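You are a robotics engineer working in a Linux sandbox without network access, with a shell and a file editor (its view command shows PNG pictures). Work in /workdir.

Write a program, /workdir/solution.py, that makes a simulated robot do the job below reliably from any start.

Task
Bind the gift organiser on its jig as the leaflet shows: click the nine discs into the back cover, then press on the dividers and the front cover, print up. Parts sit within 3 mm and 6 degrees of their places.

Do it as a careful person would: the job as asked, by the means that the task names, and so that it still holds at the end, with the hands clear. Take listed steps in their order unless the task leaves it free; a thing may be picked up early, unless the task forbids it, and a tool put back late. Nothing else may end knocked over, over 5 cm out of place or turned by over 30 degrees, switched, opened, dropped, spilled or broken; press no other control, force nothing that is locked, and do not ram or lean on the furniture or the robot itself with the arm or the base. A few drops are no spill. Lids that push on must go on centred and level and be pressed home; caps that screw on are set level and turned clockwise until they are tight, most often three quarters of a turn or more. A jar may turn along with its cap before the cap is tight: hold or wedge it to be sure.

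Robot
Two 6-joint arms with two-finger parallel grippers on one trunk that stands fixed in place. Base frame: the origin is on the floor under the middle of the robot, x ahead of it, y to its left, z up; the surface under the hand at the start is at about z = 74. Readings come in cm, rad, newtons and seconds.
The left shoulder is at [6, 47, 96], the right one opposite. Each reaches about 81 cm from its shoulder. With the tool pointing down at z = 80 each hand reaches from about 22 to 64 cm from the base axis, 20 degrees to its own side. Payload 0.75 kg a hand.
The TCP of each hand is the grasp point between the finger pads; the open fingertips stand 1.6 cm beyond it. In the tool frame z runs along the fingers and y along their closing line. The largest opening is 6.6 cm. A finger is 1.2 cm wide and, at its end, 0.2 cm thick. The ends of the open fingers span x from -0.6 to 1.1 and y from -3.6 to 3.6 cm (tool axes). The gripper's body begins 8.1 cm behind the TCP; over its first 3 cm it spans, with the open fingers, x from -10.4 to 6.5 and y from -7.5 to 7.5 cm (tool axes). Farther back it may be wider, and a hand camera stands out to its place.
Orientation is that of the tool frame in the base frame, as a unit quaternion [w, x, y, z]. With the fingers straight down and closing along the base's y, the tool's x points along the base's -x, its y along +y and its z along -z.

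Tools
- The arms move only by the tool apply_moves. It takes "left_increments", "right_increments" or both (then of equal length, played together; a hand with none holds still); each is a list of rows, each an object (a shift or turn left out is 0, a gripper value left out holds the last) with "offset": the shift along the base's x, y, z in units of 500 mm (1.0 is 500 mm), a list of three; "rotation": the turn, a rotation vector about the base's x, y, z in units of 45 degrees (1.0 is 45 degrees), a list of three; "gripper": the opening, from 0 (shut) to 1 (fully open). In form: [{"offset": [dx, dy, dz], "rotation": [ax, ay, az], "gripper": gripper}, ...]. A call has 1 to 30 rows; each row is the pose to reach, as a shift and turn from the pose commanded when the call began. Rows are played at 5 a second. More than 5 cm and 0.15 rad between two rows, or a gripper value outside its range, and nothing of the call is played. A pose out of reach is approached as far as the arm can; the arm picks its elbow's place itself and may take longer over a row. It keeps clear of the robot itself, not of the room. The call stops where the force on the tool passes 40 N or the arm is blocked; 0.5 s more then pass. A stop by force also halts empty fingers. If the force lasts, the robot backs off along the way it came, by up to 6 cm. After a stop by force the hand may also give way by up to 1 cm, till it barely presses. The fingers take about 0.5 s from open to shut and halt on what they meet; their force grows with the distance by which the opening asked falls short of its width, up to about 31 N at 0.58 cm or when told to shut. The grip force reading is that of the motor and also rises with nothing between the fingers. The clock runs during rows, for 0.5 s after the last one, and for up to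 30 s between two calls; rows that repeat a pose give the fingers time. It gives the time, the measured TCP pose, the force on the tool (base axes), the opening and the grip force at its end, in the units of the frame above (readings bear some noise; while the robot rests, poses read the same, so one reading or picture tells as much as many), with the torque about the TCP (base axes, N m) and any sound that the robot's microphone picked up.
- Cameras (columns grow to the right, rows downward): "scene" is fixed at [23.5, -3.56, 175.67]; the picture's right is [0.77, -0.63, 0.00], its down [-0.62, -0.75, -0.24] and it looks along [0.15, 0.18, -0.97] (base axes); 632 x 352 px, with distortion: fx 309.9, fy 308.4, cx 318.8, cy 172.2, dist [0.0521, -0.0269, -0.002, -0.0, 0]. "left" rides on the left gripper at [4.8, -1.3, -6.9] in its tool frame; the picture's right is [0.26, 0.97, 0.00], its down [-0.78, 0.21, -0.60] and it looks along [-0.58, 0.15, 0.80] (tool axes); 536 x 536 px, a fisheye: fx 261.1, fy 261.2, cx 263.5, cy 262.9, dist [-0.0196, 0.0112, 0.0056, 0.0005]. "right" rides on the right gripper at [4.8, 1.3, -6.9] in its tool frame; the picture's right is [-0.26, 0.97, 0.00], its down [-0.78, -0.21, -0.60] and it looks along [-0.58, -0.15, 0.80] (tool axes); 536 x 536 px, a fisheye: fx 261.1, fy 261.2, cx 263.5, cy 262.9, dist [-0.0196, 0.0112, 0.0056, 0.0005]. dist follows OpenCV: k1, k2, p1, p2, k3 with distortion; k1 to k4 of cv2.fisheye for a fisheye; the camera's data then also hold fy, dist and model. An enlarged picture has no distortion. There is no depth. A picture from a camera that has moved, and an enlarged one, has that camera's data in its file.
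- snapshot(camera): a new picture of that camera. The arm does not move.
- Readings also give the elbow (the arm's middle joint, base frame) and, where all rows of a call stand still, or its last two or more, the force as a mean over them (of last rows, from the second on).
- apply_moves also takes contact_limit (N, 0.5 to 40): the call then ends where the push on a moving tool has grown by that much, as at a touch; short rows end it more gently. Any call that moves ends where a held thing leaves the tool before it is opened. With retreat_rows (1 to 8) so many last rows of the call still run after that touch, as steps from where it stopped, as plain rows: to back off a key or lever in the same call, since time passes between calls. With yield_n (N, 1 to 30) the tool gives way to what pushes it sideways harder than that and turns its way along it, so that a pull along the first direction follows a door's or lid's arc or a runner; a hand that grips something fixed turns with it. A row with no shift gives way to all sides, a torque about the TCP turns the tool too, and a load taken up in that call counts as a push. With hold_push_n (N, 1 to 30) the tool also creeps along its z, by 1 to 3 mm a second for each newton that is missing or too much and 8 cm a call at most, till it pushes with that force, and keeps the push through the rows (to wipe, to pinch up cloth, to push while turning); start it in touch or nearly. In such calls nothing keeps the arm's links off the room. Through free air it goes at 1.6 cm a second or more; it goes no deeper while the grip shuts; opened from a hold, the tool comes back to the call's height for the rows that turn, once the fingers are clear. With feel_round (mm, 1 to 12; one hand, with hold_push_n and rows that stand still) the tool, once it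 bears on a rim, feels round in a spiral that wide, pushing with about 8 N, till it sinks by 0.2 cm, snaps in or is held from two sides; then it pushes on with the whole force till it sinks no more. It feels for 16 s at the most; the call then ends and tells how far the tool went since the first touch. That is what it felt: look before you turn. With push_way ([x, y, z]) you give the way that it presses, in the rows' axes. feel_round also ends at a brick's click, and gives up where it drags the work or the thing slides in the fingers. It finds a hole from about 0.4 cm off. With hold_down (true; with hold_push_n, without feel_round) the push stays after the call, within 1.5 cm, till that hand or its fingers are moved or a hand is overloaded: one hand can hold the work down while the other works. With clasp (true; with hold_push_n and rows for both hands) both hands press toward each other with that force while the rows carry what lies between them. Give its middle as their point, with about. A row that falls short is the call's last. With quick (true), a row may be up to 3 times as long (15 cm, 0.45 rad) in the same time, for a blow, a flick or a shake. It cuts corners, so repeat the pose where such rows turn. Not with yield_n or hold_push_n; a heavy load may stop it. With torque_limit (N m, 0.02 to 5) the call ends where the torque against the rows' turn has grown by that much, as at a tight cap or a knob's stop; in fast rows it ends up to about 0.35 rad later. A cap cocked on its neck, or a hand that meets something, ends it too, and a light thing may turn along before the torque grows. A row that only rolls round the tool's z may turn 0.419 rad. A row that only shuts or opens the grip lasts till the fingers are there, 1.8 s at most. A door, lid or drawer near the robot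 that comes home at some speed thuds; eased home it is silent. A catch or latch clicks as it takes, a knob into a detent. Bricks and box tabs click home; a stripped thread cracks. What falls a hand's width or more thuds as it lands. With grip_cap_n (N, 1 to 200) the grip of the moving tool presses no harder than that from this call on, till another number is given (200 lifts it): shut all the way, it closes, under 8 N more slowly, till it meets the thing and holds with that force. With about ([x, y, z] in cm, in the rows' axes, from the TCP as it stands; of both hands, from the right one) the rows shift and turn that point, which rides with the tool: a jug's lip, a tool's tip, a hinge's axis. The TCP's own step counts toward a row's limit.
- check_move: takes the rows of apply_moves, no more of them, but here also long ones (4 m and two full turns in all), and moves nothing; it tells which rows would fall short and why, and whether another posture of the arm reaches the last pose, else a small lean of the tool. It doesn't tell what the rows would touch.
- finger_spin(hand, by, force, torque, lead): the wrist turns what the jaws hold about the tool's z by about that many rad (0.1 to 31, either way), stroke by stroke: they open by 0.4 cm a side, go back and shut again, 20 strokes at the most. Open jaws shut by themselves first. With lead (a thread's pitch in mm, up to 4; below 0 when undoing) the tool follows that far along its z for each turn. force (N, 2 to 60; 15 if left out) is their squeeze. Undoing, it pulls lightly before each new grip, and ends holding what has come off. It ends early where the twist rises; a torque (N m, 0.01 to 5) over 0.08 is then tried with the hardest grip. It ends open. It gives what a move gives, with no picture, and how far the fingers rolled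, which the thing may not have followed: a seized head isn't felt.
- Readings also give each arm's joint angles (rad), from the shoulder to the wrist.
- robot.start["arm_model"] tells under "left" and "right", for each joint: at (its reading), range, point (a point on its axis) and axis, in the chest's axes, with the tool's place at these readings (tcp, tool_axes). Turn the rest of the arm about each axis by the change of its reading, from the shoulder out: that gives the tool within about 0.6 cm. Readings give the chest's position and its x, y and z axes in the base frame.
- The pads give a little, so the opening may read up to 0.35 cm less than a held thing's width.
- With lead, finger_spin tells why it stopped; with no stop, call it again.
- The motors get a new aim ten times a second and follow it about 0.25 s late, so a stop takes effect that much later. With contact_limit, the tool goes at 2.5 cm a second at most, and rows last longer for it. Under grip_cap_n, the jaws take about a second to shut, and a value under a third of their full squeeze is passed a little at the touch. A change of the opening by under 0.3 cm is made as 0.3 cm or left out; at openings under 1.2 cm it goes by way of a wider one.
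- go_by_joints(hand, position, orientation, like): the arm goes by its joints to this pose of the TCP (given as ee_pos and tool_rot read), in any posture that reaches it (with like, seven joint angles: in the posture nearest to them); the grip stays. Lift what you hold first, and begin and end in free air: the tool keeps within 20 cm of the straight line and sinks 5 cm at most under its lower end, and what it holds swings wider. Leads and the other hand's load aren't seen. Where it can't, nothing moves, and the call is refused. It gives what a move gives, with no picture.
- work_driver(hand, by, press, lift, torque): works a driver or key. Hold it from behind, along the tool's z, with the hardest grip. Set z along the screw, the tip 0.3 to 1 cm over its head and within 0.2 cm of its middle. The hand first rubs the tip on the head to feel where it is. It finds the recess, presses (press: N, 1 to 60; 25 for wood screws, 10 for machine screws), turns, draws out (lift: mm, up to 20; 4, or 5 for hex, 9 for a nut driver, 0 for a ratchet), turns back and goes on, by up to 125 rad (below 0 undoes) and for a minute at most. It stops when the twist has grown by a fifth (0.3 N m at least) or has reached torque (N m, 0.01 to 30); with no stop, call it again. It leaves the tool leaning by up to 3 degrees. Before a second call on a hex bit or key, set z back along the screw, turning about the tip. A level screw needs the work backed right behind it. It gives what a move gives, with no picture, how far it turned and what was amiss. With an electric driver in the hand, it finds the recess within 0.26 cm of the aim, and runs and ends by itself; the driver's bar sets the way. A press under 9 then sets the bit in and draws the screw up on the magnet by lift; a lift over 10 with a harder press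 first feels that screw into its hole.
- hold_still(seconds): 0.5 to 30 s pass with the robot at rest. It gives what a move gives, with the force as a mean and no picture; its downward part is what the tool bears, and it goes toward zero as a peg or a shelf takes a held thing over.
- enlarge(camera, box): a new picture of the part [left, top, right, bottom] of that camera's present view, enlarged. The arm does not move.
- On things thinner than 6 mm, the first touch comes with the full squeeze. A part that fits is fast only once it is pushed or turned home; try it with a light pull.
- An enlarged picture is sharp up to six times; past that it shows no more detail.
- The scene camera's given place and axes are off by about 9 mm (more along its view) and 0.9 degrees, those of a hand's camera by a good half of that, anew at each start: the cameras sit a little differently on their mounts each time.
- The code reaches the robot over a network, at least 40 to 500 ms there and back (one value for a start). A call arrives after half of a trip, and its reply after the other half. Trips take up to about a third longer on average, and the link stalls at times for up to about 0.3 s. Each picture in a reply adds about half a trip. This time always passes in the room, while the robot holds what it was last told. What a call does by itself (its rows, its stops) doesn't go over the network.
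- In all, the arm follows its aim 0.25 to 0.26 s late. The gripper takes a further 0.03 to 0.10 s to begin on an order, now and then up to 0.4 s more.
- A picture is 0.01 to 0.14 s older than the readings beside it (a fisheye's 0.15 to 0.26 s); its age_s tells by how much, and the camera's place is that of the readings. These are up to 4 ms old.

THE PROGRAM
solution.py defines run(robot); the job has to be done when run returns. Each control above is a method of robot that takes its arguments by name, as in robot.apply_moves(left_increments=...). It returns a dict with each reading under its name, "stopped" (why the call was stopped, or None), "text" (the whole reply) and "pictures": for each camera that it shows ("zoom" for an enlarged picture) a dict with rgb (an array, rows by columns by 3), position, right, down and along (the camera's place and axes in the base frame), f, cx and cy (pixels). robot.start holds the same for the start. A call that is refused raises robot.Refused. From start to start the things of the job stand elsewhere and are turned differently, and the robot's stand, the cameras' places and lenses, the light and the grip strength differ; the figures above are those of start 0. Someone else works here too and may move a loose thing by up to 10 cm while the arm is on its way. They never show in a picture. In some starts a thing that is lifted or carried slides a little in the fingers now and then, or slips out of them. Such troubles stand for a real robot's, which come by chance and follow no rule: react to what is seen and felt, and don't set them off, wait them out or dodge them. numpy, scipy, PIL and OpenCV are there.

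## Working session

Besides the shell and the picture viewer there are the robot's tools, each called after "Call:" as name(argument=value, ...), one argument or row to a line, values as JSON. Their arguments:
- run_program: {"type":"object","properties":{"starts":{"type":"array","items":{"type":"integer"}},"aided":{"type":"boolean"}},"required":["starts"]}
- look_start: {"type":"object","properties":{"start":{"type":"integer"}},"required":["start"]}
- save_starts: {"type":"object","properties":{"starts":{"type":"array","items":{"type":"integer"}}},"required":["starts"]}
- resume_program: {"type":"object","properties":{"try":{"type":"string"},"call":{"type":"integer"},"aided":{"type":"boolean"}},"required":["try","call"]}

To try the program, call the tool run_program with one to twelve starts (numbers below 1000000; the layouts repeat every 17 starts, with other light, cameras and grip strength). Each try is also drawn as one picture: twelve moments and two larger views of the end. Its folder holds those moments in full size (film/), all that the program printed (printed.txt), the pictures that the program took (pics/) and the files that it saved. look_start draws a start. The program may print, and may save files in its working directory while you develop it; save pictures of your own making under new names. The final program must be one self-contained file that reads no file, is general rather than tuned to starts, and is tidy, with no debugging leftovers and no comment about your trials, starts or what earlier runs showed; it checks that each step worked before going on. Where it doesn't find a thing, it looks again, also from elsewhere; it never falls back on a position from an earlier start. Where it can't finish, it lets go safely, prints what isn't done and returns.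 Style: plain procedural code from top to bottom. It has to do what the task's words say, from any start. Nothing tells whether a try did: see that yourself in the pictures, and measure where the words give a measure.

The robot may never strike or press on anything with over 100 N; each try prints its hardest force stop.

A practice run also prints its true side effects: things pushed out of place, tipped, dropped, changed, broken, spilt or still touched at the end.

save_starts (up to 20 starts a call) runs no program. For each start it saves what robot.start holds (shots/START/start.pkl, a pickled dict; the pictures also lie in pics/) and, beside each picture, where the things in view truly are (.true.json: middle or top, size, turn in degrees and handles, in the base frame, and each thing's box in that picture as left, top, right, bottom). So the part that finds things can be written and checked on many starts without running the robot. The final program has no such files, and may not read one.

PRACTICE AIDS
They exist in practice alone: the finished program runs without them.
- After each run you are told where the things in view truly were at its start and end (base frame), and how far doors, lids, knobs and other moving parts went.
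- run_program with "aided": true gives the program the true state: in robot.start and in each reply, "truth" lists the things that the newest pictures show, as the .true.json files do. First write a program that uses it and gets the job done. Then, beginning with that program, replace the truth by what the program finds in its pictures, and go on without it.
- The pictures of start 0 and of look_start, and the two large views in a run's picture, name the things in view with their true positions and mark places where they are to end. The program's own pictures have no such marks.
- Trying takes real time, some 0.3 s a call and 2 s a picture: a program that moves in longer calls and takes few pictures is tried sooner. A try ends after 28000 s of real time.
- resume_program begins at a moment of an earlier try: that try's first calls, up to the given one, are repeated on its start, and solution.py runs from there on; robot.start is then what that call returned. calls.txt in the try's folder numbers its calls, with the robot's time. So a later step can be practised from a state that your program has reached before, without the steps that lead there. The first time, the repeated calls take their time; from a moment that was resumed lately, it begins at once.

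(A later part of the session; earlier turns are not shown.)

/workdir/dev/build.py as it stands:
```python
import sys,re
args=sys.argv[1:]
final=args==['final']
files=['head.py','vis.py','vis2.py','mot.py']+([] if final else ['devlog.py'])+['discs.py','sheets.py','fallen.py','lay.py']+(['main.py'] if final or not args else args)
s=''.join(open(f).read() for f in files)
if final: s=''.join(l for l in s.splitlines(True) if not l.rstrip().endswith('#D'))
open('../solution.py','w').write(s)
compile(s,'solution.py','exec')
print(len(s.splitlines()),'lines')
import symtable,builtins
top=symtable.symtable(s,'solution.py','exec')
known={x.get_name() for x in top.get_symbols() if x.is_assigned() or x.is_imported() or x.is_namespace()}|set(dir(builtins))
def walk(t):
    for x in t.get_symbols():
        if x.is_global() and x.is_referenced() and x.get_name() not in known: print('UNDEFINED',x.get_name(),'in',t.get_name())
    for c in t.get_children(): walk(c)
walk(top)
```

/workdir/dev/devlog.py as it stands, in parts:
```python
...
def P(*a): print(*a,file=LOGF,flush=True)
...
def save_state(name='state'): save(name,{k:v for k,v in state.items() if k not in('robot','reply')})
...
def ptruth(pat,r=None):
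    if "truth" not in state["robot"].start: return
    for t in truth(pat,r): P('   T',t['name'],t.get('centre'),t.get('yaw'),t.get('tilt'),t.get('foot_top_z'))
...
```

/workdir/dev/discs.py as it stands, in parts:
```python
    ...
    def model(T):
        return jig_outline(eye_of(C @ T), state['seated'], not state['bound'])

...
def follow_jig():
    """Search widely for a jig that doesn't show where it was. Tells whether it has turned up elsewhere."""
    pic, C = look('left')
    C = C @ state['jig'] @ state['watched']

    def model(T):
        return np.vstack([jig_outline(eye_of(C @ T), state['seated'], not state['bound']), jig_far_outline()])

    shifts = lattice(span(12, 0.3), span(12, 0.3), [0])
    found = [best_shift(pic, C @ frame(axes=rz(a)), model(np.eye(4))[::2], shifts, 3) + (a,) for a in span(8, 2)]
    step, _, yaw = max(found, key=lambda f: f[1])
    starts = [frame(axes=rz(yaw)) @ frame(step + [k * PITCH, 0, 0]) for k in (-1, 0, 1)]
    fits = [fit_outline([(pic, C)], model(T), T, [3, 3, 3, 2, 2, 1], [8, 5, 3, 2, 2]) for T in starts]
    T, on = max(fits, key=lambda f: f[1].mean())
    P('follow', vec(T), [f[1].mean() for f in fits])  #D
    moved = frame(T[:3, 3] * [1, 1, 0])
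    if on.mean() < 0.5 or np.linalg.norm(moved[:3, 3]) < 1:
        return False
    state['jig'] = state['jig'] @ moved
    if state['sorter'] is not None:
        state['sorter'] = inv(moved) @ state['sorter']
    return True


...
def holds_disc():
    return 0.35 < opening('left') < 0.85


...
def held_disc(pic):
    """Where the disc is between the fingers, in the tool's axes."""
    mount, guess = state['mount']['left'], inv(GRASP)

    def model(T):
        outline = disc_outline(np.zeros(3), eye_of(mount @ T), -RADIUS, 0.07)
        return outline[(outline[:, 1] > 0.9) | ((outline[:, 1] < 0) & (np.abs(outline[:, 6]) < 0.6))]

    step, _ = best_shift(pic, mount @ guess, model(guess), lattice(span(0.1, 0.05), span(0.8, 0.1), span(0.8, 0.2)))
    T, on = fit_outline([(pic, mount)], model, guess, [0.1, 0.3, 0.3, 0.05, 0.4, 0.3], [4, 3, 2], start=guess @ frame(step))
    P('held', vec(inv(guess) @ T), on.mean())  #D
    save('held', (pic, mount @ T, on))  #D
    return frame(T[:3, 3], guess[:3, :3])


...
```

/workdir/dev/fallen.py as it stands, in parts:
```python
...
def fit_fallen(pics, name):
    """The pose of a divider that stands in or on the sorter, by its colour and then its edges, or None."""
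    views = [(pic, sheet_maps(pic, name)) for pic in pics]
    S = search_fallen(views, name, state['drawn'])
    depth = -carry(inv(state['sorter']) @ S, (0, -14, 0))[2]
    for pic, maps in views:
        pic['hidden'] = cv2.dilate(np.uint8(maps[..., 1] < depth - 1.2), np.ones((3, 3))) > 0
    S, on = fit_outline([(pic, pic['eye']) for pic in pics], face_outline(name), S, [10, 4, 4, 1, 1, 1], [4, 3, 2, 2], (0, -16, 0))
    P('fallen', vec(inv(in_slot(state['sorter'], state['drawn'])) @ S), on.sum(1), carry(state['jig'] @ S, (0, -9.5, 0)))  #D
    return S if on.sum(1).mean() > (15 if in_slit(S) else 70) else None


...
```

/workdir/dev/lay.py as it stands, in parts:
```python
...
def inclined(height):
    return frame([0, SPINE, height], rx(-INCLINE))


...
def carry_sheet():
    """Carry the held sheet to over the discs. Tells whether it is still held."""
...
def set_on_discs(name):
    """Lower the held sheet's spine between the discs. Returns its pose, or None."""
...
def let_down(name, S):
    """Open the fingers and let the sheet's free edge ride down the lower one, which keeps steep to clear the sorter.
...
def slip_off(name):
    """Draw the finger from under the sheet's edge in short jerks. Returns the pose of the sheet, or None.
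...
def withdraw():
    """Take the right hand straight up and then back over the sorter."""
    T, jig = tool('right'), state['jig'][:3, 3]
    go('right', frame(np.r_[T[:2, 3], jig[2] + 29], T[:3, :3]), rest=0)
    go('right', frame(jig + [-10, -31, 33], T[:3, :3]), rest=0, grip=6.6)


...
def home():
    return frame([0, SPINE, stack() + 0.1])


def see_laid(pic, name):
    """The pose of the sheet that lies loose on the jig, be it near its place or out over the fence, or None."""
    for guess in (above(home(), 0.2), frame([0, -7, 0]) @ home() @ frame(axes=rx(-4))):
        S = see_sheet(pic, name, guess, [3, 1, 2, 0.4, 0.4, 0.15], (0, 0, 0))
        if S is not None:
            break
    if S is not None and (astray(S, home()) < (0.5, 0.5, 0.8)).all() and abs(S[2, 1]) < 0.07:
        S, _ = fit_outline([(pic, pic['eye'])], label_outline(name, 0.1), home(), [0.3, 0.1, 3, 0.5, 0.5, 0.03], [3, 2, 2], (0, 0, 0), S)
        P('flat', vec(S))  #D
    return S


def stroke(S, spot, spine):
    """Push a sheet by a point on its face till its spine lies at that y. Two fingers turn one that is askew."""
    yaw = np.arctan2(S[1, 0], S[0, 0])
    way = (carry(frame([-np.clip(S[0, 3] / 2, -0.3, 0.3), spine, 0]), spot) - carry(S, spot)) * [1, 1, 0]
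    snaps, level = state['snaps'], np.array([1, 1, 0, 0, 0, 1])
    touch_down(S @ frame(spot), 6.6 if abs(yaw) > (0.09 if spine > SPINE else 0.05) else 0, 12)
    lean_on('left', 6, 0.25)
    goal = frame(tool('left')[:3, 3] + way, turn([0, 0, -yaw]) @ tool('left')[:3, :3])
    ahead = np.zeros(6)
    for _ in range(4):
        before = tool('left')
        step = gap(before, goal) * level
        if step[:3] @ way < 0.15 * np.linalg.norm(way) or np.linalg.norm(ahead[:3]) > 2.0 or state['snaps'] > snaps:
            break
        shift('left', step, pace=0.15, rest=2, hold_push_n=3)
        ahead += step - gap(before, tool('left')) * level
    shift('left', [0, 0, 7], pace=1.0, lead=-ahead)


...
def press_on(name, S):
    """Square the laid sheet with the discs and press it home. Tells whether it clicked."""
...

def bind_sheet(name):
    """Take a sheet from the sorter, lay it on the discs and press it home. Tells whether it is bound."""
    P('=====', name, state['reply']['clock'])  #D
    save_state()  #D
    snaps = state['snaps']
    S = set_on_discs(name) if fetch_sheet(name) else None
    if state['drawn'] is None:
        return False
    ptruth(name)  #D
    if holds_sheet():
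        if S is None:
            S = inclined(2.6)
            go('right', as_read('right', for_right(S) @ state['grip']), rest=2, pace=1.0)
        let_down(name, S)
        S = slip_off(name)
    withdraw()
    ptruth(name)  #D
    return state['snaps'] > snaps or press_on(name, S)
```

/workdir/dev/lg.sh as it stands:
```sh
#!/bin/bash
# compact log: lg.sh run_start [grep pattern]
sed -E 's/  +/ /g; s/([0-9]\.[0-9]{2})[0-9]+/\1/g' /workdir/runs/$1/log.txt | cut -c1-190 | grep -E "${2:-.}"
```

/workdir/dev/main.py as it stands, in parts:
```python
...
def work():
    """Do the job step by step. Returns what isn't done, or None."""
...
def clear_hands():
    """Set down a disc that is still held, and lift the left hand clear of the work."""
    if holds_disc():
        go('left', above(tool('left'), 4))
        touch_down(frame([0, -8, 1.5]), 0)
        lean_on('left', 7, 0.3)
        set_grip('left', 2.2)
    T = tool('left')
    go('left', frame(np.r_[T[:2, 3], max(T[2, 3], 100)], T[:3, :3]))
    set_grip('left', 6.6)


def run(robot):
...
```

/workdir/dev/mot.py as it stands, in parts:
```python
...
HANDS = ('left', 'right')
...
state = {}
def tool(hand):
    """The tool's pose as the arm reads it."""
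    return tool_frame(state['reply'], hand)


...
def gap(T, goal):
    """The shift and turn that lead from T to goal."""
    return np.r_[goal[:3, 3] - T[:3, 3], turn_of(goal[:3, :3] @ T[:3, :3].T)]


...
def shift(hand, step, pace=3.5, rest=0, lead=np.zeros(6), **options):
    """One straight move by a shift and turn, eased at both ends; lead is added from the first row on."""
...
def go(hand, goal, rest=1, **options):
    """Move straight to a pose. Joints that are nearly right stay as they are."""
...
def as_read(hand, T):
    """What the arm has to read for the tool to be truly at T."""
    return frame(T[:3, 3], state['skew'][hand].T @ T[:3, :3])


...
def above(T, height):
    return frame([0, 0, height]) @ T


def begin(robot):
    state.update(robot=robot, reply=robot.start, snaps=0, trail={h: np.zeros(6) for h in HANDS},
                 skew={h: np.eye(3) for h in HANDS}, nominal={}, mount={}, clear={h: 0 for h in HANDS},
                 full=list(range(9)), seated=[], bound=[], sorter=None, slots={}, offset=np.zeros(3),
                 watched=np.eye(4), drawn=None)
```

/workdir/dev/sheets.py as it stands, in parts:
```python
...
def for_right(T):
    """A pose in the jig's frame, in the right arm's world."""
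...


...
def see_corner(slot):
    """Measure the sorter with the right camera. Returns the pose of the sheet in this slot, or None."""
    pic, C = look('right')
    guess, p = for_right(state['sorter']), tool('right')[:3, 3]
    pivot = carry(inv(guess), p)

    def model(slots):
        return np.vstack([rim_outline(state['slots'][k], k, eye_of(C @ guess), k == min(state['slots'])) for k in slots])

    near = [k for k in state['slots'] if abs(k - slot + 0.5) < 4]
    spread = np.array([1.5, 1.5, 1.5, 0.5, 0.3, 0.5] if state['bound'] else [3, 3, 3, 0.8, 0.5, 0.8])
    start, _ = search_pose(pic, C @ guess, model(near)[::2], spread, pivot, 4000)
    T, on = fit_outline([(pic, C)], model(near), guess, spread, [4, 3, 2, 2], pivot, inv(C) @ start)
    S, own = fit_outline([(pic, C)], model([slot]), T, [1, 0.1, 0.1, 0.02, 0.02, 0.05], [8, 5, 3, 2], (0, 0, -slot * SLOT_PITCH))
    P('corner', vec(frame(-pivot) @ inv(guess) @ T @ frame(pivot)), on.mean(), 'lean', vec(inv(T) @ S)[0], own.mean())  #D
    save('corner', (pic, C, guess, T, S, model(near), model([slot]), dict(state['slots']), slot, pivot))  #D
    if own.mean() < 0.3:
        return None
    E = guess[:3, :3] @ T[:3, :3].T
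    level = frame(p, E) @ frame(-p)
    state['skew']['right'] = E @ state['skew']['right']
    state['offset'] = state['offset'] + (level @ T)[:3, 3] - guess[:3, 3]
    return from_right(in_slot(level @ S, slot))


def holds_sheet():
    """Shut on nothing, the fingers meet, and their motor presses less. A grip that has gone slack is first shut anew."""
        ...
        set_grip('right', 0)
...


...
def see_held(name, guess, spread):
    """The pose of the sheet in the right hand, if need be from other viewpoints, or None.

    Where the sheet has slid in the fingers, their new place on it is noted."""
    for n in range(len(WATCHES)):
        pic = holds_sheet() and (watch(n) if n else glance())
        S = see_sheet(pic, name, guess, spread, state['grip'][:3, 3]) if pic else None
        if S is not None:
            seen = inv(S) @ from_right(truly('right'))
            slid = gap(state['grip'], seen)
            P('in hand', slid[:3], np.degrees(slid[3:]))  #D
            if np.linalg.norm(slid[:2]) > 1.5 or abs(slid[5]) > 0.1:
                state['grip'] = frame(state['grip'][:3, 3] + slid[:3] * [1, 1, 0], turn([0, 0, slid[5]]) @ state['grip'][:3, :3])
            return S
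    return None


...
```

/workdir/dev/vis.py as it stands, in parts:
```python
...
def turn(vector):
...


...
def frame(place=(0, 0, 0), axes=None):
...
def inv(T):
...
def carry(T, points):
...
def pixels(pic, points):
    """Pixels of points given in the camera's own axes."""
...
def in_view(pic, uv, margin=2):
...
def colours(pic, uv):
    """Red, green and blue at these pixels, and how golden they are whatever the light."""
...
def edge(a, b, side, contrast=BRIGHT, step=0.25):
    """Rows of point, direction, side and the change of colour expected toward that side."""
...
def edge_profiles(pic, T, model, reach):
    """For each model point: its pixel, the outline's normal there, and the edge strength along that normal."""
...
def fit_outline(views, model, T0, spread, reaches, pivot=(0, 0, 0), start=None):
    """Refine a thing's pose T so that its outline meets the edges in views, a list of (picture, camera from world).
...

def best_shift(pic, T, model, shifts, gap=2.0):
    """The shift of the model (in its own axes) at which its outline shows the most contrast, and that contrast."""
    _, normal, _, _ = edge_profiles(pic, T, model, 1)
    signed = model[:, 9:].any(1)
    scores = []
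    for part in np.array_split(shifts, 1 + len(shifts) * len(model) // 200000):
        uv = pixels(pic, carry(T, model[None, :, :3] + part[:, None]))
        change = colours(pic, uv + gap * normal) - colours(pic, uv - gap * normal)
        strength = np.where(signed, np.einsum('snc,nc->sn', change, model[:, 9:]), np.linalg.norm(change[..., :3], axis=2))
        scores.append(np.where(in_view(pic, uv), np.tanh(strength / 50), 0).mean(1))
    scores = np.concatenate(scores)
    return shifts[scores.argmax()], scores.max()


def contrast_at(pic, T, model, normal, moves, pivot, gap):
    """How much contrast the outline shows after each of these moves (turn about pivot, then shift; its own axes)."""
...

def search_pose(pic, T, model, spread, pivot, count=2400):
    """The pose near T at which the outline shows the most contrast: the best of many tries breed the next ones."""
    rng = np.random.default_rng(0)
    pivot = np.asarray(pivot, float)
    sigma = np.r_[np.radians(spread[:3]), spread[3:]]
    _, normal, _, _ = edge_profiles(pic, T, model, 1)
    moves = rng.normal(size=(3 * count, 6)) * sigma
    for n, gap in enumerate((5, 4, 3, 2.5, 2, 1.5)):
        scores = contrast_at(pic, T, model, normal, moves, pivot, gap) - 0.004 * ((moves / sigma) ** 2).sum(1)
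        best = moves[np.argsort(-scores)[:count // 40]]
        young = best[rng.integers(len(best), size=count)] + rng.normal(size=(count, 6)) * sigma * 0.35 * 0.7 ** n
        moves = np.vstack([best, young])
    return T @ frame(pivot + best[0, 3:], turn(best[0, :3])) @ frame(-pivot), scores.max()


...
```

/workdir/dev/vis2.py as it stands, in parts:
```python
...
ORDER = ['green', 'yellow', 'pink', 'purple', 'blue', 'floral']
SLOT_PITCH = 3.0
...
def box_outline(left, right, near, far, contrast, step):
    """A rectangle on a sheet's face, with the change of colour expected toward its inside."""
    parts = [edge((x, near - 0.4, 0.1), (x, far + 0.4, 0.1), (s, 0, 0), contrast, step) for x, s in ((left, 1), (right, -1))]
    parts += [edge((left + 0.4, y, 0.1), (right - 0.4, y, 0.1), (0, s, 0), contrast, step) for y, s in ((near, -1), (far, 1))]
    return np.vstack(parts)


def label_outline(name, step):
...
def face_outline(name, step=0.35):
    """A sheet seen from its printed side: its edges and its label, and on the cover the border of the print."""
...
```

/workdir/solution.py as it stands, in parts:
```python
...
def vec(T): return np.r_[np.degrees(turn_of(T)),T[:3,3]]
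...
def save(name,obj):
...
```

```bash
cd /workdir/dev; python3 - <<'E'
def sub(f,a,b):
    s=open(f).read(); assert s.count(a)==1,(f,a,s.count(a)); open(f,'w').write(s.replace(a,b))
sub('discs.py','if on.mean() < 0.5 or np.linalg.norm(moved','if on.mean() < 0.6 or np.linalg.norm(moved')
sub('lay.py','''        shift('left', step, pace=0.15, rest=2, hold_push_n=3)
        ahead += step - gap(before, tool('left')) * level
    shift('left', [0, 0, 7], pace=1.0, lead=-ahead)
''','''        if shift('left', step, pace=0.15, rest=2, hold_push_n=3)['stopped']:
            ahead[:] = 0
            break
        ahead += step - gap(before, tool('left')) * level
    shift('left', [0, 0, 7], pace=1.0, lead=-np.r_[np.clip(ahead[:3], -3, 3), np.clip(ahead[3:], -0.1, 0.1)])
''')
s=open('lay.py').read()
a=s.index('def bind_sheet')
s=s[:a]+'''def lay_sheet(name, S):
    """Let go of the held sheet over the jig. Returns the pose in which it then lies, or None."""
    if S is None:
        S = inclined(2.6)
        go('right', as_read('right', for_right(S) @ state['grip']), rest=2, pace=1.0)
    let_down(name, S)
    return slip_off(name)


def bind_sheet(name):
    """Take a sheet from the sorter, lay it on the discs and press it home. Tells whether it is bound."""
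    P('=====', name, state['reply']['clock'])  #D
    save_state()  #D
    snaps = state['snaps']
    S = set_on_discs(name) if fetch_sheet(name) else None
    if state['drawn'] is None:
        return False
    ptruth(name)  #D
    S = lay_sheet(name, S) if holds_sheet() else None
    withdraw()
    ptruth(name)  #D
    return state['snaps'] > snaps or press_on(name, S)
'''
open('lay.py','w').write(s)
sub('main.py','''    """Set down a disc that is still held, and lift the left hand clear of the work."""
    if holds_disc():''','''    """Set down whatever is still held, and lift the hands clear of the work."""
    if state['drawn'] is not None and holds_sheet():
        go('right', above(tool('right'), max(0, state['jig'][2, 3] + 38 - tool('right')[2, 3])))
        if carry_sheet():
            lay_sheet(ORDER[len(state['bound'])], None)
        withdraw()
    if holds_disc():''')
sub('mot.py',"watched=np.eye(4), drawn=None)","watched=np.eye(4), drawn=None, grip=np.eye(4))")
E
cat > e35.py <<'E'
_take_disc,_fetch=take_disc,fetch_sheet
DONE=set()
def take_disc():
    k=len(state['seated'])
    if k in (2,6) and ('h',k) not in DONE:
        DONE.add(('h',k)); state['holder']=frame([6,5,0] if k==2 else [-7,0.3,0])@state['holder']; P('EMU holder')
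    r=_take_disc()
    if r and k==4 and 'j' not in DONE:
        DONE.add('j'); state['jig']=frame([4,4,0])@state['jig']; P('EMU jig')
    return r
def fetch_sheet(name):
    if name=='yellow':
        d=frame([-5,5,0]); state['jig']=state['jig']@d; state['sorter']=inv(d)@state['sorter']; P('EMU jig')
    if name=='purple':
        state['sorter']=frame([7,-6,0])@state['sorter']; P('EMU sorter')
    return _fetch(name)
E
python3 build.py main.py e35.py
```

```text
1654 lines
```

Call:
run_program(
  starts=[8,1],
  aided=true,
)

```text
start 8: the program ran to its end; ended at 1042 s after 646 calls; force stops 0; side effects: none; picture: runs/054_start8/film.png
truly, at the start (base frame, cm): gold binding disc middle [31.9, 38.4, 76.3], turned -85.0 degrees; gold binding disc middle [32.3, 33.2, 76.3], turned -85.0 degrees; gold binding disc middle [32.7, 28.0, 76.3], turned -85.0 degrees; gold binding disc middle [38.8, 39.0, 76.3], turned -85.0 degrees; gold binding disc middle [39.3, 33.8, 76.3], turned -85.0 degrees; gold binding disc middle [39.7, 28.6, 76.3], turned -85.0 degrees; gold binding disc middle [45.8, 39.5, 76.3], turned -85.0 degrees; gold binding disc middle [46.2, 34.4, 76.3], turned -85.0 degrees; gold binding disc middle [46.7, 29.2, 76.3], turned -85.0 degrees; green budget divider middle [39.4, -19.9, 84.7], turned 90.0 degrees; yellow gifts divider middle [39.4, -10.9, 84.7], turned 90.0 degrees; pink cards divider middle [39.4, -22.9, 84.7], turned 90.0 degrees; purple party divider middle [39.4, -13.9, 84.7], turned 90.0 degrees; blue menu divider middle [39.4, -16.9, 84.7], turned 90.0 degrees; floral front cover middle [39.4, -26.0, 84.7], turned -90.0 degrees; red check back cover middle [39.4, 7.8, 76.7], turned -90.0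 degrees
truly, at the end (base frame, cm): gold binding disc middle [44.5, 17.8, 77.2], turned -90.0 degrees; gold binding disc middle [36.9, 17.8, 77.2], turned -91.0 degrees; gold binding disc middle [29.3, 17.9, 77.2], turned -90.0 degrees; gold binding disc middle [47.0, 17.8, 77.2], turned -90.0 degrees; gold binding disc middle [39.4, 17.8, 77.2], turned -90.0 degrees; gold binding disc middle [31.8, 17.9, 77.2], turned -90.0 degrees; gold binding disc middle [49.6, 17.8, 77.2], turned -90.0 degrees; gold binding disc middle [42.0, 17.8, 77.2], turned -89.0 degrees; gold binding disc middle [34.3, 17.8, 77.2], turned -91.0 degrees; green budget divider middle [39.4, 7.8, 76.8], turned -90.0 degrees; yellow gifts divider middle [39.4, 7.8, 77.0], turned -90.0 degrees; pink cards divider middle [39.3, 7.8, 77.2], turned -90.0 degrees; purple party divider middle [39.4, 7.8, 77.4], turned -90.0 degrees; blue menu divider middle [39.5, 7.8, 77.5], turned -90.0 degrees; floral front cover middle [39.4, 7.8, 77.7], turned -90.0 degrees; red check back cover middle [39.4, 7.8, 76.7], turned -90.0 degrees
Done: nine discs, five dividers and the front cover clicked home.

start 1: the program ran to its end; ended at 751 s after 580 calls; force stops 0; side effects: none; picture: runs/054_start1/film.png
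truly, at the start (base frame, cm): gold binding disc middle [38.1, 42.9, 76.3], turned -88.0 degrees; gold binding disc middle [38.3, 37.7, 76.3], turned -88.0 degrees; gold binding disc middle [38.5, 32.5, 76.3], turned -88.0 degrees; gold binding disc middle [45.1, 43.1, 76.3], turned -88.0 degrees; gold binding disc middle [45.3, 37.9, 76.3], turned -88.0 degrees; gold binding disc middle [45.5, 32.7, 76.3], turned -88.0 degrees; gold binding disc middle [52.1, 43.4, 76.3], turned -88.0 degrees; gold binding disc middle [52.3, 38.2, 76.3], turned -88.0 degrees; gold binding disc middle [52.5, 33.0, 76.3], turned -88.0 degrees; green budget divider middle [42.8, -15.2, 84.7], turned 83.0 degrees; yellow gifts divider middle [43.9, -6.2, 84.7], turned 83.0 degrees; pink cards divider middle [42.4, -18.1, 84.7], turned 83.0 degrees; purple party divider middle [43.5, -9.2, 84.7], turned 83.0 degrees; blue menu divider middle [43.1, -12.2, 84.7], turned 83.0 degrees; floral front cover middle [42.0, -21.2, 84.7], turned -97.0 degrees; sheet sorter middle [42.9, -13.8, 77.1], turned -97.0 degrees
truly, at the end (base frame, cm): gold binding disc middle [49.5, 22.8, 77.2], turned -90.0 degrees; gold binding disc middle [41.9, 22.8, 77.2], turned -89.0 degrees; gold binding disc middle [34.2, 22.8, 77.2], turned -90.0 degrees; gold binding disc middle [52.0, 22.8, 77.2], turned -90.0 degrees; gold binding disc middle [44.4, 22.8, 77.2], turned -89.0 degrees; gold binding disc middle [36.8, 22.8, 77.2], turned -89.0 degrees; gold binding disc middle [54.6, 22.8, 77.2], turned -89.0 degrees; gold binding disc middle [46.9, 22.8, 77.2], turned -89.0 degrees; gold binding disc middle [39.3, 22.8, 77.2], turned -90.0 degrees; green budget divider middle [44.4, 12.8, 76.8],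 turned -90.0 degrees; yellow gifts divider middle [44.4, 12.8, 77.0], turned -90.0 degrees; pink cards divider middle [44.4, 12.8, 77.2], turned -90.0 degrees; purple party divider middle [44.5, 12.8, 77.4], turned -90.0 degrees; blue menu divider middle [44.4, 12.8, 77.5], turned -90.0 degrees; floral front cover middle [44.4, 12.8, 77.7], turned -90.0 degrees; red check back cover middle [44.4, 12.8, 76.7], turned -90.0 degrees
Done: nine discs, five dividers and the front cover clicked home.
```

```bash
cd /workdir/dev; for s in 8 1; do ./lg.sh 054_start$s | grep -vE '^ *[0-9]+\.[0-9] [lr] |^ *T |^glance' | grep -A7 EMU | cut -c1-100; done
```

```text
EMU holder
holder [ 0.12 -0.14 4.71 45.83 39.62 75.72] 0.17 0.00 0.56
search [ 0. 0. 4. 39. 34.25 75.6 ] 0.94
holder [-0.07 -0.15 4.52 39.14 33.99 75.53] 0.79 0.77 1.0
=== DISC 2 107.5
holder [ 0.41 -0.02 4.63 39.21 33.91 75.7 ] 0.88 0.86 0.57
holder [ 0.53 0.03 4.6 39.2 33.89 75.72] 0.79 0.75 0.52
grasp [-0.14 -0.25 -0.26 -0.1 0.01 0.03]
--
EMU jig
jig [-0.1 -0.28 -0.84 43.35 22.13 76.69] 0.03 11
jig [-1.92 0.02 0.46 42.94 23. 77.19] 0.08 24
follow [ 0.18 0.06 -0. -3.97 -4.03 -0.05] [np.float64(0.40), np.float64(0.61), np.float64(0.41)]
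follow [ 0.33 0.04 0.01 0.03 0.08 -0.05] [np.float64(0.43), np.float64(0.67), np.float64(0.43)]
jig [-1.97 -0.08 0.02 39.56 18.05 76.66] 0.85 244
 => [39.55 18.48 76.77] skew [ 1.57 -1.11 3.06]
jig [ 0.95 -0.05 -0.02 39.49 18.16 76.66] 0.69 192
--
EMU holder
holder [ 0.58 -0.12 4.35 32.28 33.59 75.4 ] 0.22 0.23 1.0
search [ 0. 0. 4. 39.4 34.68 75.6 ] 0.95
holder [ 0.91 -0.22 4.36 39.18 34.27 75.52] 0.81 0.77 1.0
=== DISC 6 334.5
holder [ 1. -0.19 4.34 39.15 34.01 75.48] 0.57 0.62 1.0
holder [ 1.08 -0.08 4.35 39.12 33.96 75.5 ] 0.56 0.59 1.0
grasp [ 0.05 0.17 0.22 0.01 -0.02 0.08]
--
EMU jig
watch [-5.49 -2.56 -0.53 -0.03 -0.24 0.23] 0.31
watch [-5.76 -1.26 -2.06 -0.02 -0.22 0.07] 0.26
watch [-6.67 -8.55 7.13 0.23 -0.38 -0.18] 0.32
follow [-0.26 0.14 -0.1 4.62 -5.02 0.03] [np.float64(0.63), np.float64(0.96), np.float64(0.59)]
watch [-0.4 -2.95 0.06 0.34 -0.11 0.08] 0.99
sheet yellow [-91.01 0.15 -0.1 -0.05 -28.94 -1.25] 0.96 [-1.01 0. 0.03 -0.35 -0.12 -0.13]
sheet yellow [-90.97 0. -0.03 -0.07 -28.96 -1.29] 0.94 [-0.97 -0.14 -0.02 -0.02 -0.08 -0.02]
--
EMU sorter
watch [-0.54 -2.95 0.06 0.35 -0.1 0. ] 0.96
sheet purple [-89.49 -2.53 2.17 7.46 -38.99 -1.45] 0.37 [ 0.48 -1.68 -0.24 0.47 0.08 -0.76]
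sheet purple [-89.89 -0.98 1.09 -0.05 -32.29 -1.24] 0.93 [ 0.1 -1.31 0.07 -0.04 -0.13 0.19]
sheet purple [-89.91 -1.01 1.11 -0.05 -32.29 -1.24] 0.92 [ 0.09 -0.03 0.06 -0. -0.13 0. ]
sheet purple [-89.91 -1.01 1.11 -0.05 -32.29 -1.24] 0.92 [ 0.09 -0. 0.06 0. -0.13 0. ]
sheet purple [-89.93 -1.11 1.2 -0.07 -32.28 -1.24] 0.93 [ 0.06 -0.12 0.05 -0.03 -0.13 0.01]
corner [ 0.77 2.44 0.76 -0.01 -0.06 0.54] 0.47 lean 1.50 0.45
EMU holder
holder [ 0.17 -0.23 2.03 52.26 43.47 75.6 ] 0.20 0.01 0.58
search [ 0. 0. 4. 45.4 38.19 75.6 ] 0.92
holder [-0.18 -0.27 1.89 45.35 38. 75.56] 0.82 0.80 1.0
=== DISC 2 87.4
holder [ 0.24 -0.22 1.98 45.36 37.85 75.57] 0.89 0.88 0.59
holder [ 0.34 -0.02 1.89 45.35 37.97 75.58] 0.82 0.81 0.50
grasp [-0.21 0.38 0.03 0.03 0.07 0.22]
--
EMU jig
jig [ 0.2 -0.94 -0.11 48.12 26.55 76.45] 0.05 14
jig [ 0.52 -0.02 1.29 48.1 25.44 76.41] 0.07 21
follow [ 0.04 0.09 -0.13 -4.01 -3.96 0.05] [np.float64(0.40), np.float64(0.63), np.float64(0.41)]
follow [ 0.12 0.06 -0.16 -0.04 -0.03 0.03] [np.float64(0.43), np.float64(0.66), np.float64(0.42)]
jig [-2.13 0.05 -0.15 44.39 22.81 76.69] 0.86 245
 => [44.4 23.29 76.81] skew [ 2.46 -0.68 -2.14]
jig [ 1.96 0.03 0.1 44.42 22.97 76.66] 0.69 190
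--
EMU holder
holder [ 0.78 -0.17 2.27 38.48 37.93 75.48] 0.24 0.23 1.0
search [ 0. 0. 4. 45.4 38.69 75.6 ] 0.90
holder [ 0.75 -0.55 2.05 45.45 38.24 75.56] 0.81 0.76 1.0
=== DISC 6 236.8
holder [ 1.17 -0.49 2.2 45.44 38.1 75.52] 0.56 0.60 1.0
holder [ 1.07 -0.51 2.25 45.43 38.01 75.54] 0.53 0.55 1.0
grasp [-0.18 0.05 0.9 0.01 0.01 -0.03]
--
EMU jig
watch [-5.79 -6.05 6.47 0.14 -0.28 -0.07] 0.31
watch [-4.38 -0.94 0.9 -0.92 -0.34 1. ] 0.34
watch [-5.94 -6.24 7.25 0.26 -0.28 -0.17] 0.30
follow [ 0.14 -0.19 0.15 4.99 -4.93 -0.01] [np.float64(0.62), np.float64(0.98), np.float64(0.63)]
watch [-0.14 -0.49 -0.36 -0.04 -0.17 0.21] 0.98
sheet yellow [-90.86 5.91 -5.69 -0.59 -29.22 -1.3 ] 0.96 [-1. 0.29 0.08 -0.01 -0.07 0.15]
sheet yellow [-90.85 5.88 -5.71 -0.6 -29.22 -1.3 ] 0.97 [-0.99 -0.01 0.05 -0.01 -0.07 -0. ]
--
EMU sorter
watch [-0.19 -0.37 -0.42 0.03 -0.19 0.17] 0.96
sheet purple [-90.59 5.9 -5.61 7.18 -38.06 -1.38] 0.33 [-0.73 1.27 0.15 1.24 0.01 0.7 ]
sheet purple [-90.14 4.9 -4.76 -1.04 -32.52 -1.26] 0.94 [-0.24 0.15 0.08 -0.01 -0.11 -0.15]
sheet purple [-90.14 4.9 -4.76 -1.04 -32.53 -1.26] 0.94 [-0.24 0. 0.08 0. -0.11 -0. ]
sheet purple [-90.14 4.9 -4.77 -1.04 -32.52 -1.26] 0.94 [-0.24 0. 0.07 -0. -0.11 0. ]
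sheet purple [-90.16 4.86 -4.84 -1.07 -32.53 -1.27] 0.94 [-0.25 0.02 -0. -0.03 -0.1 -0.01]
corner [ 1.07 -0.11 -0.01 -0.02 0.13 -0.31] 0.54 lean -0.00 0.54
```

```bash
cd /workdir/dev; sed -i 's/if on.mean() < 0.6 or np.linalg.norm(moved/if on.mean() < 0.53 or np.linalg.norm(moved/' discs.py; python3 build.py final; cd ..; python3 - <<'E'
import ast,re,collections
s=open('solution.py').read(); t=ast.parse(s)
used=collections.Counter(n.id for n in ast.walk(t) if isinstance(n,ast.Name) and isinstance(n.ctx,ast.Load))
for n in t.body:
    if isinstance(n,ast.FunctionDef):
        if not used[n.name]: print('unused def',n.name)
        st={x.id for x in ast.walk(n) if isinstance(x,ast.Name) and isinstance(x.ctx,ast.Store)}|{a.arg for a in n.args.args}
        ld={x.id for x in ast.walk(n) if isinstance(x,ast.Name) and isinstance(x.ctx,ast.Load)}
        if st-ld-{'_'}: print('unused local',n.name,st-ld-{'_'})
    elif isinstance(n,ast.Assign):
        for x in ast.walk(n.targets[0]):
            if isinstance(x,ast.Name) and not used[x.id]: print('unused const',x.id)
for i,l in enumerate(s.split('\n'),1):
    if len(l)>124: print(i,len(l),l.strip()[:60])
print([l for l in s.split('\n') if re.search(r'open\(|pickle|truth|print\(|#D|\bP\(|save',l)])
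print(sorted(set(re.findall(r"state\['(\w+)'\]",s))))
E
grep -n "^ *#" solution.py | cut -c1-150; tail -62 solution.py
```

```text
1570 lines
unused local held_disc {'on'}
unused local see_corner {'on'}
unused def run
190 132 strength = np.where(model[:, 9:].any(1), np.einsum('snc,nc->
400 125 parts = [edge((x, near - 0.4, 0.1), (x, far + 0.4, 0.1), (s,
401 126 parts += [edge((left + 0.4, y, 0.1), (right - 0.4, y, 0.1), 
1034 129 S, own = fit_outline([(pic, C)], model([slot]), T, [1, 0.1, 
1113 129 state['grip'] = frame(state['grip'][:3, 3] + slid[:3] * [1, 
1236 131 S, on = fit_outline([(pic, pic['eye']) for pic in pics], fac
1402 137 S, _ = fit_outline([(pic, pic['eye'])], label_outline(name, 
1568 131 undone = 'a move was refused (%s) with %d discs and %d sheet
["    print('Not done: ' + undone if undone else 'Done: nine discs, five dividers and the front cover clicked home.')"]
['bound', 'clear', 'drawn', 'full', 'grip', 'holder', 'idle', 'jig', 'light', 'mount', 'nominal', 'offset', 'reply', 'robot', 'seated', 'skew', 'slots', 'snaps', 'sorter', 'trail', 'watched']
13:# ---------------------------------------------------------------- geometry
89:# ---------------------------------------------------------------- fitting outlines to a picture
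218:# ---------------------------------------------------------------- the fingers
240:# ---------------------------------------------------------------- discs and their holder
241:# A disc's frame has x along its axis. The holder's has its origin on its top, and x along the discs' axes.
290:# ---------------------------------------------------------------- the jig
291:# Its frame: the origin in the middle pocket, on the wood; x along the spine, y away from the cover, z up.
328:# ---------------------------------------------------------------- searching the table
371:# ---------------------------------------------------------------- the sheets
372:# A sheet's frame: the origin in the middle of its spine; x along the spine, the sheet toward -y, its print toward z.
436:# ---------------------------------------------------------------- moving the arms
582:# ---------------------------------------------------------------- looking
612:# ---------------------------------------------------------------- finding the jig and the holder
727:# ---------------------------------------------------------------- the discs
868:# ---------------------------------------------------------------- watching the sheets
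869:# The left hand watches while the right one carries. Poses of sheets are kept in the jig's frame. The sorter's pose
870:# is that of a sheet in its first slot.
1000:# ---------------------------------------------------------------- taking a sheet
1151:# ---------------------------------------------------------------- finding a sheet that has slipped from the fingers
1276:# ---------------------------------------------------------------- laying a sheet on the discs
1389:# ---------------------------------------------------------------- pressing a sheet home
1513:# ---------------------------------------------------------------- the job
    withdraw()
    return state['snaps'] > snaps or press_on(name, S)


# ---------------------------------------------------------------- the job

PARK = frame([32, -38, 110], DOWN)


def prepare():
    """Take the right hand out of the way, and learn its camera and how its fingers feel when empty."""
    go('right', frame(np.r_[tool('right')[:2, 3], PARK[2, 3] - 4], DOWN), grip=6.6)
    for place in ([0, 0, 0], [5, -8, -6], [0, 12, 0]):
        go('right', frame(place) @ PARK)
        if calibrate('right') > 0.8:
            break
    set_grip('right', 0)
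    state['idle'] = state['reply']['right_gripper_force']
    set_grip('right', 6.6)


def work():
    """Do the job step by step. Returns what isn't done, or None."""
    prepare()
    if not find_jig():
        return 'the jig was not found; nothing is bound'
    if not find_holder():
        return 'the disc holder was not found; nothing is bound'
    if not bind_discs():
        return 'only %d of the nine discs clicked in; no sheet is bound' % len(state['seated'])
    for name in ORDER:
        if not bind_sheet(name):
            return 'these sheets are not bound: ' + ', '.join(ORDER[len(state['bound']):])
        state['bound'].append(name)
    return None


def clear_hands():
    """Set down whatever is still held, and lift the hands clear of the work."""
    if state['drawn'] is not None and holds_sheet():
        go('right', above(tool('right'), max(0, state['jig'][2, 3] + 38 - tool('right')[2, 3])))
        if carry_sheet():
            lay_sheet(ORDER[len(state['bound'])], None)
        withdraw()
    if holds_disc():
        go('left', above(tool('left'), 4))
        touch_down(frame([0, -8, 1.5]), 0)
        lean_on('left', 7, 0.3)
        set_grip('left', 2.2)
    T = tool('left')
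    go('left', frame(np.r_[T[:2, 3], max(T[2, 3], 100)], T[:3, :3]))
    set_grip('left', 6.6)


def run(robot):
    begin(robot)
    try:
        undone = work()
    except robot.Refused as refusal:
        undone = 'a move was refused (%s) with %d discs and %d sheets bound' % (refusal, len(state['seated']), len(state['bound']))
    clear_hands()
    print('Not done: ' + undone if undone else 'Done: nine discs, five dividers and the front cover clicked home.')
```

```bash
cd /workdir/dev; python3 - <<'E'
def sub(f,a,b):
    s=open(f).read(); assert s.count(a)==1,(f,a,s.count(a)); open(f,'w').write(s.replace(a,b))
s=open('vis.py').read()
a=s.index('def best_shift'); b=s.index('def search_pose')
s=s[:a]+'''def mean_contrast(pic, points, model, normal, gap):
    """How much contrast the outline shows with each of these sets of its points, given in the camera's axes."""
    uv = pixels(pic, points)
    change = colours(pic, uv + gap * normal) - colours(pic, uv - gap * normal)
    strength = np.where(model[:, 9:].any(1), np.einsum('snc,nc->sn', change, model[:, 9:]),
                        np.linalg.norm(change[..., :3], axis=2))
    return np.where(in_view(pic, uv), np.tanh(strength / 50), 0).mean(1)


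def best_shift(pic, T, model, shifts, gap=2.0):
    """The shift of the model (in its own axes) at which its outline shows the most contrast, and that contrast."""
    _, normal, _, _ = edge_profiles(pic, T, model, 1)
    scores = np.concatenate([mean_contrast(pic, carry(T, model[None, :, :3] + part[:, None]), model, normal, gap)
                             for part in np.array_split(shifts, 1 + len(shifts) * len(model) // 200000)])
    return shifts[scores.argmax()], scores.max()


'''+s[b:]
open('vis.py','w').write(s)
sub('vis.py','''        scores = contrast_at(pic, T, model, normal, moves, pivot, gap) - 0.004 * ((moves / sigma) ** 2).sum(1)
''','''        points = np.einsum('sij,nj->sni', turn(moves[:, :3]), model[:, :3] - pivot) + (pivot + moves[:, None, 3:])
        scores = mean_contrast(pic, carry(T, points), model, normal, gap) - 0.004 * ((moves / sigma) ** 2).sum(1)
''')
sub('vis2.py','''    parts = [edge((x, near - 0.4, 0.1), (x, far + 0.4, 0.1), (s, 0, 0), contrast, step) for x, s in ((left, 1), (right, -1))]
    parts += [edge((left + 0.4, y, 0.1), (right - 0.4, y, 0.1), (0, s, 0), contrast, step) for y, s in ((near, -1), (far, 1))]
''','''    parts = [edge((x, near - 0.4, 0.1), (x, far + 0.4, 0.1), (s, 0, 0), contrast, step)
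             for x, s in ((left, 1), (right, -1))]
    parts += [edge((left + 0.4, y, 0.1), (right - 0.4, y, 0.1), (0, s, 0), contrast, step)
              for y, s in ((near, -1), (far, 1))]
''')
sub('discs.py','''    T, on = fit_outline([(pic, mount)], model, guess, [0.1, 0.3, 0.3, 0.05, 0.4, 0.3], [4, 3, 2], start=guess @ frame(step))
    P('held', vec(inv(guess) @ T), on.mean())  #D
    save('held', (pic, mount @ T, on))  #D
''','''    T, _ = fit_outline([(pic, mount)], model, guess, [0.1, 0.3, 0.3, 0.05, 0.4, 0.3], [4, 3, 2], start=guess @ frame(step))
    P('held', vec(inv(guess) @ T), _.mean())  #D
''')
sub('sheets.py',"    T, on = fit_outline([(pic, C)], model(near), guess,","    T, _ = fit_outline([(pic, C)], model(near), guess,")
sub('sheets.py',"@ T @ frame(pivot)), on.mean(), 'lean'","@ T @ frame(pivot)), _.mean(), 'lean'")
sub('sheets.py','''[8, 5, 3, 2], (0, 0, -slot * SLOT_PITCH))''','''[8, 5, 3, 2],
                         (0, 0, -slot * SLOT_PITCH))''')
sub('sheets.py','''                state['grip'] = frame(state['grip'][:3, 3] + slid[:3] * [1, 1, 0], turn([0, 0, slid[5]]) @ state['grip'][:3, :3])
''','''                state['grip'] = frame(state['grip'][:3, 3] + slid[:3] * [1, 1, 0],
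                                      turn([0, 0, slid[5]]) @ state['grip'][:3, :3])
''')
sub('fallen.py','''    S, on = fit_outline([(pic, pic['eye']) for pic in pics], face_outline(name), S, [10, 4, 4, 1, 1, 1], [4, 3, 2, 2], (0, -16, 0))
''','''    S, on = fit_outline([(pic, pic['eye']) for pic in pics], face_outline(name), S,
                        [10, 4, 4, 1, 1, 1], [4, 3, 2, 2], (0, -16, 0))
''')
sub('lay.py','''label_outline(name, 0.1), home(), [0.3, 0.1, 3, 0.5, 0.5, 0.03], [3, 2, 2], (0, 0, 0), S)''','''label_outline(name, 0.1), home(),
                           [0.3, 0.1, 3, 0.5, 0.5, 0.03], [3, 2, 2], start=S)''')
s=open('main.py').read()
a=s.index('def run(robot)')
s=s[:a]+'''def run(robot):
    begin(robot)
    try:
        undone = work()
    except robot.Refused as refusal:
        undone = 'a move was refused (%s); %d of nine discs and %d of six sheets are bound' % (
            refusal, len(state['seated']), len(state['bound']))
    print('Not done: ' + undone if undone else 'Done: nine discs, five dividers and the front cover clicked home.')
    clear_hands()
'''
open('main.py','w').write(s)
sub('mot.py','''def begin(robot):
    state.update(robot=robot, reply=robot.start, snaps=0, trail={h: np.zeros(6) for h in HANDS},
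                 skew={h: np.eye(3) for h in HANDS}, nominal={}, mount={}, clear={h: 0 for h in HANDS},
                 full=list(range(9)), seated=[], bound=[], sorter=None, slots={}, offset=np.zeros(3),
                 watched=np.eye(4), drawn=None, grip=np.eye(4))
''','''def begin(robot):
    """Set up what is kept in mind during the job."""
    state.clear()
    state.update(
        robot=robot, reply=robot.start,
        snaps=0,                                    # clicks heard
        trail={h: np.zeros(6) for h in HANDS},      # how far each joint lags its command
        skew={h: np.eye(3) for h in HANDS},         # how each hand is truly turned against its reading
        nominal={}, mount={},                       # each tool in its camera's axes, as given and as measured
        clear={h: 0 for h in HANDS},                # how well the mount was measured
        offset=np.zeros(3),                         # the right arm's readings against the left one's
        watched=np.eye(4),                          # the last correction of the watching camera
        full=list(range(9)), seated=[],             # discs in the holder and in the jig
        sorter=None, slots={}, bound=[],            # the sorter's pose, the sheets in it and those on the discs
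        drawn=None, grip=np.eye(4))                 # the slot of the sheet in work, and the fingers' place on it
''')
E
grep -n "contrast_at" *.py | grep -v "^e[0-9]\|^vis3\|^st\|^t" ; python3 build.py final; cd ..; awk 'length>124{print FILENAME":"FNR}' solution.py; python3 -c "import solution"; rm -rf __pycache__; cp solution.py dev/final_a.py
```

```text
1582 lines
```

```bash
cd /workdir; wc -l solution.py; cmp solution.py dev/final_a.py && echo same; python3 -c "import solution; print('ok')"; grep -n "open(\|#D\|imwrite\|pickle\|truth" solution.py | head
```

```text
1582 solution.py
same
ok
```

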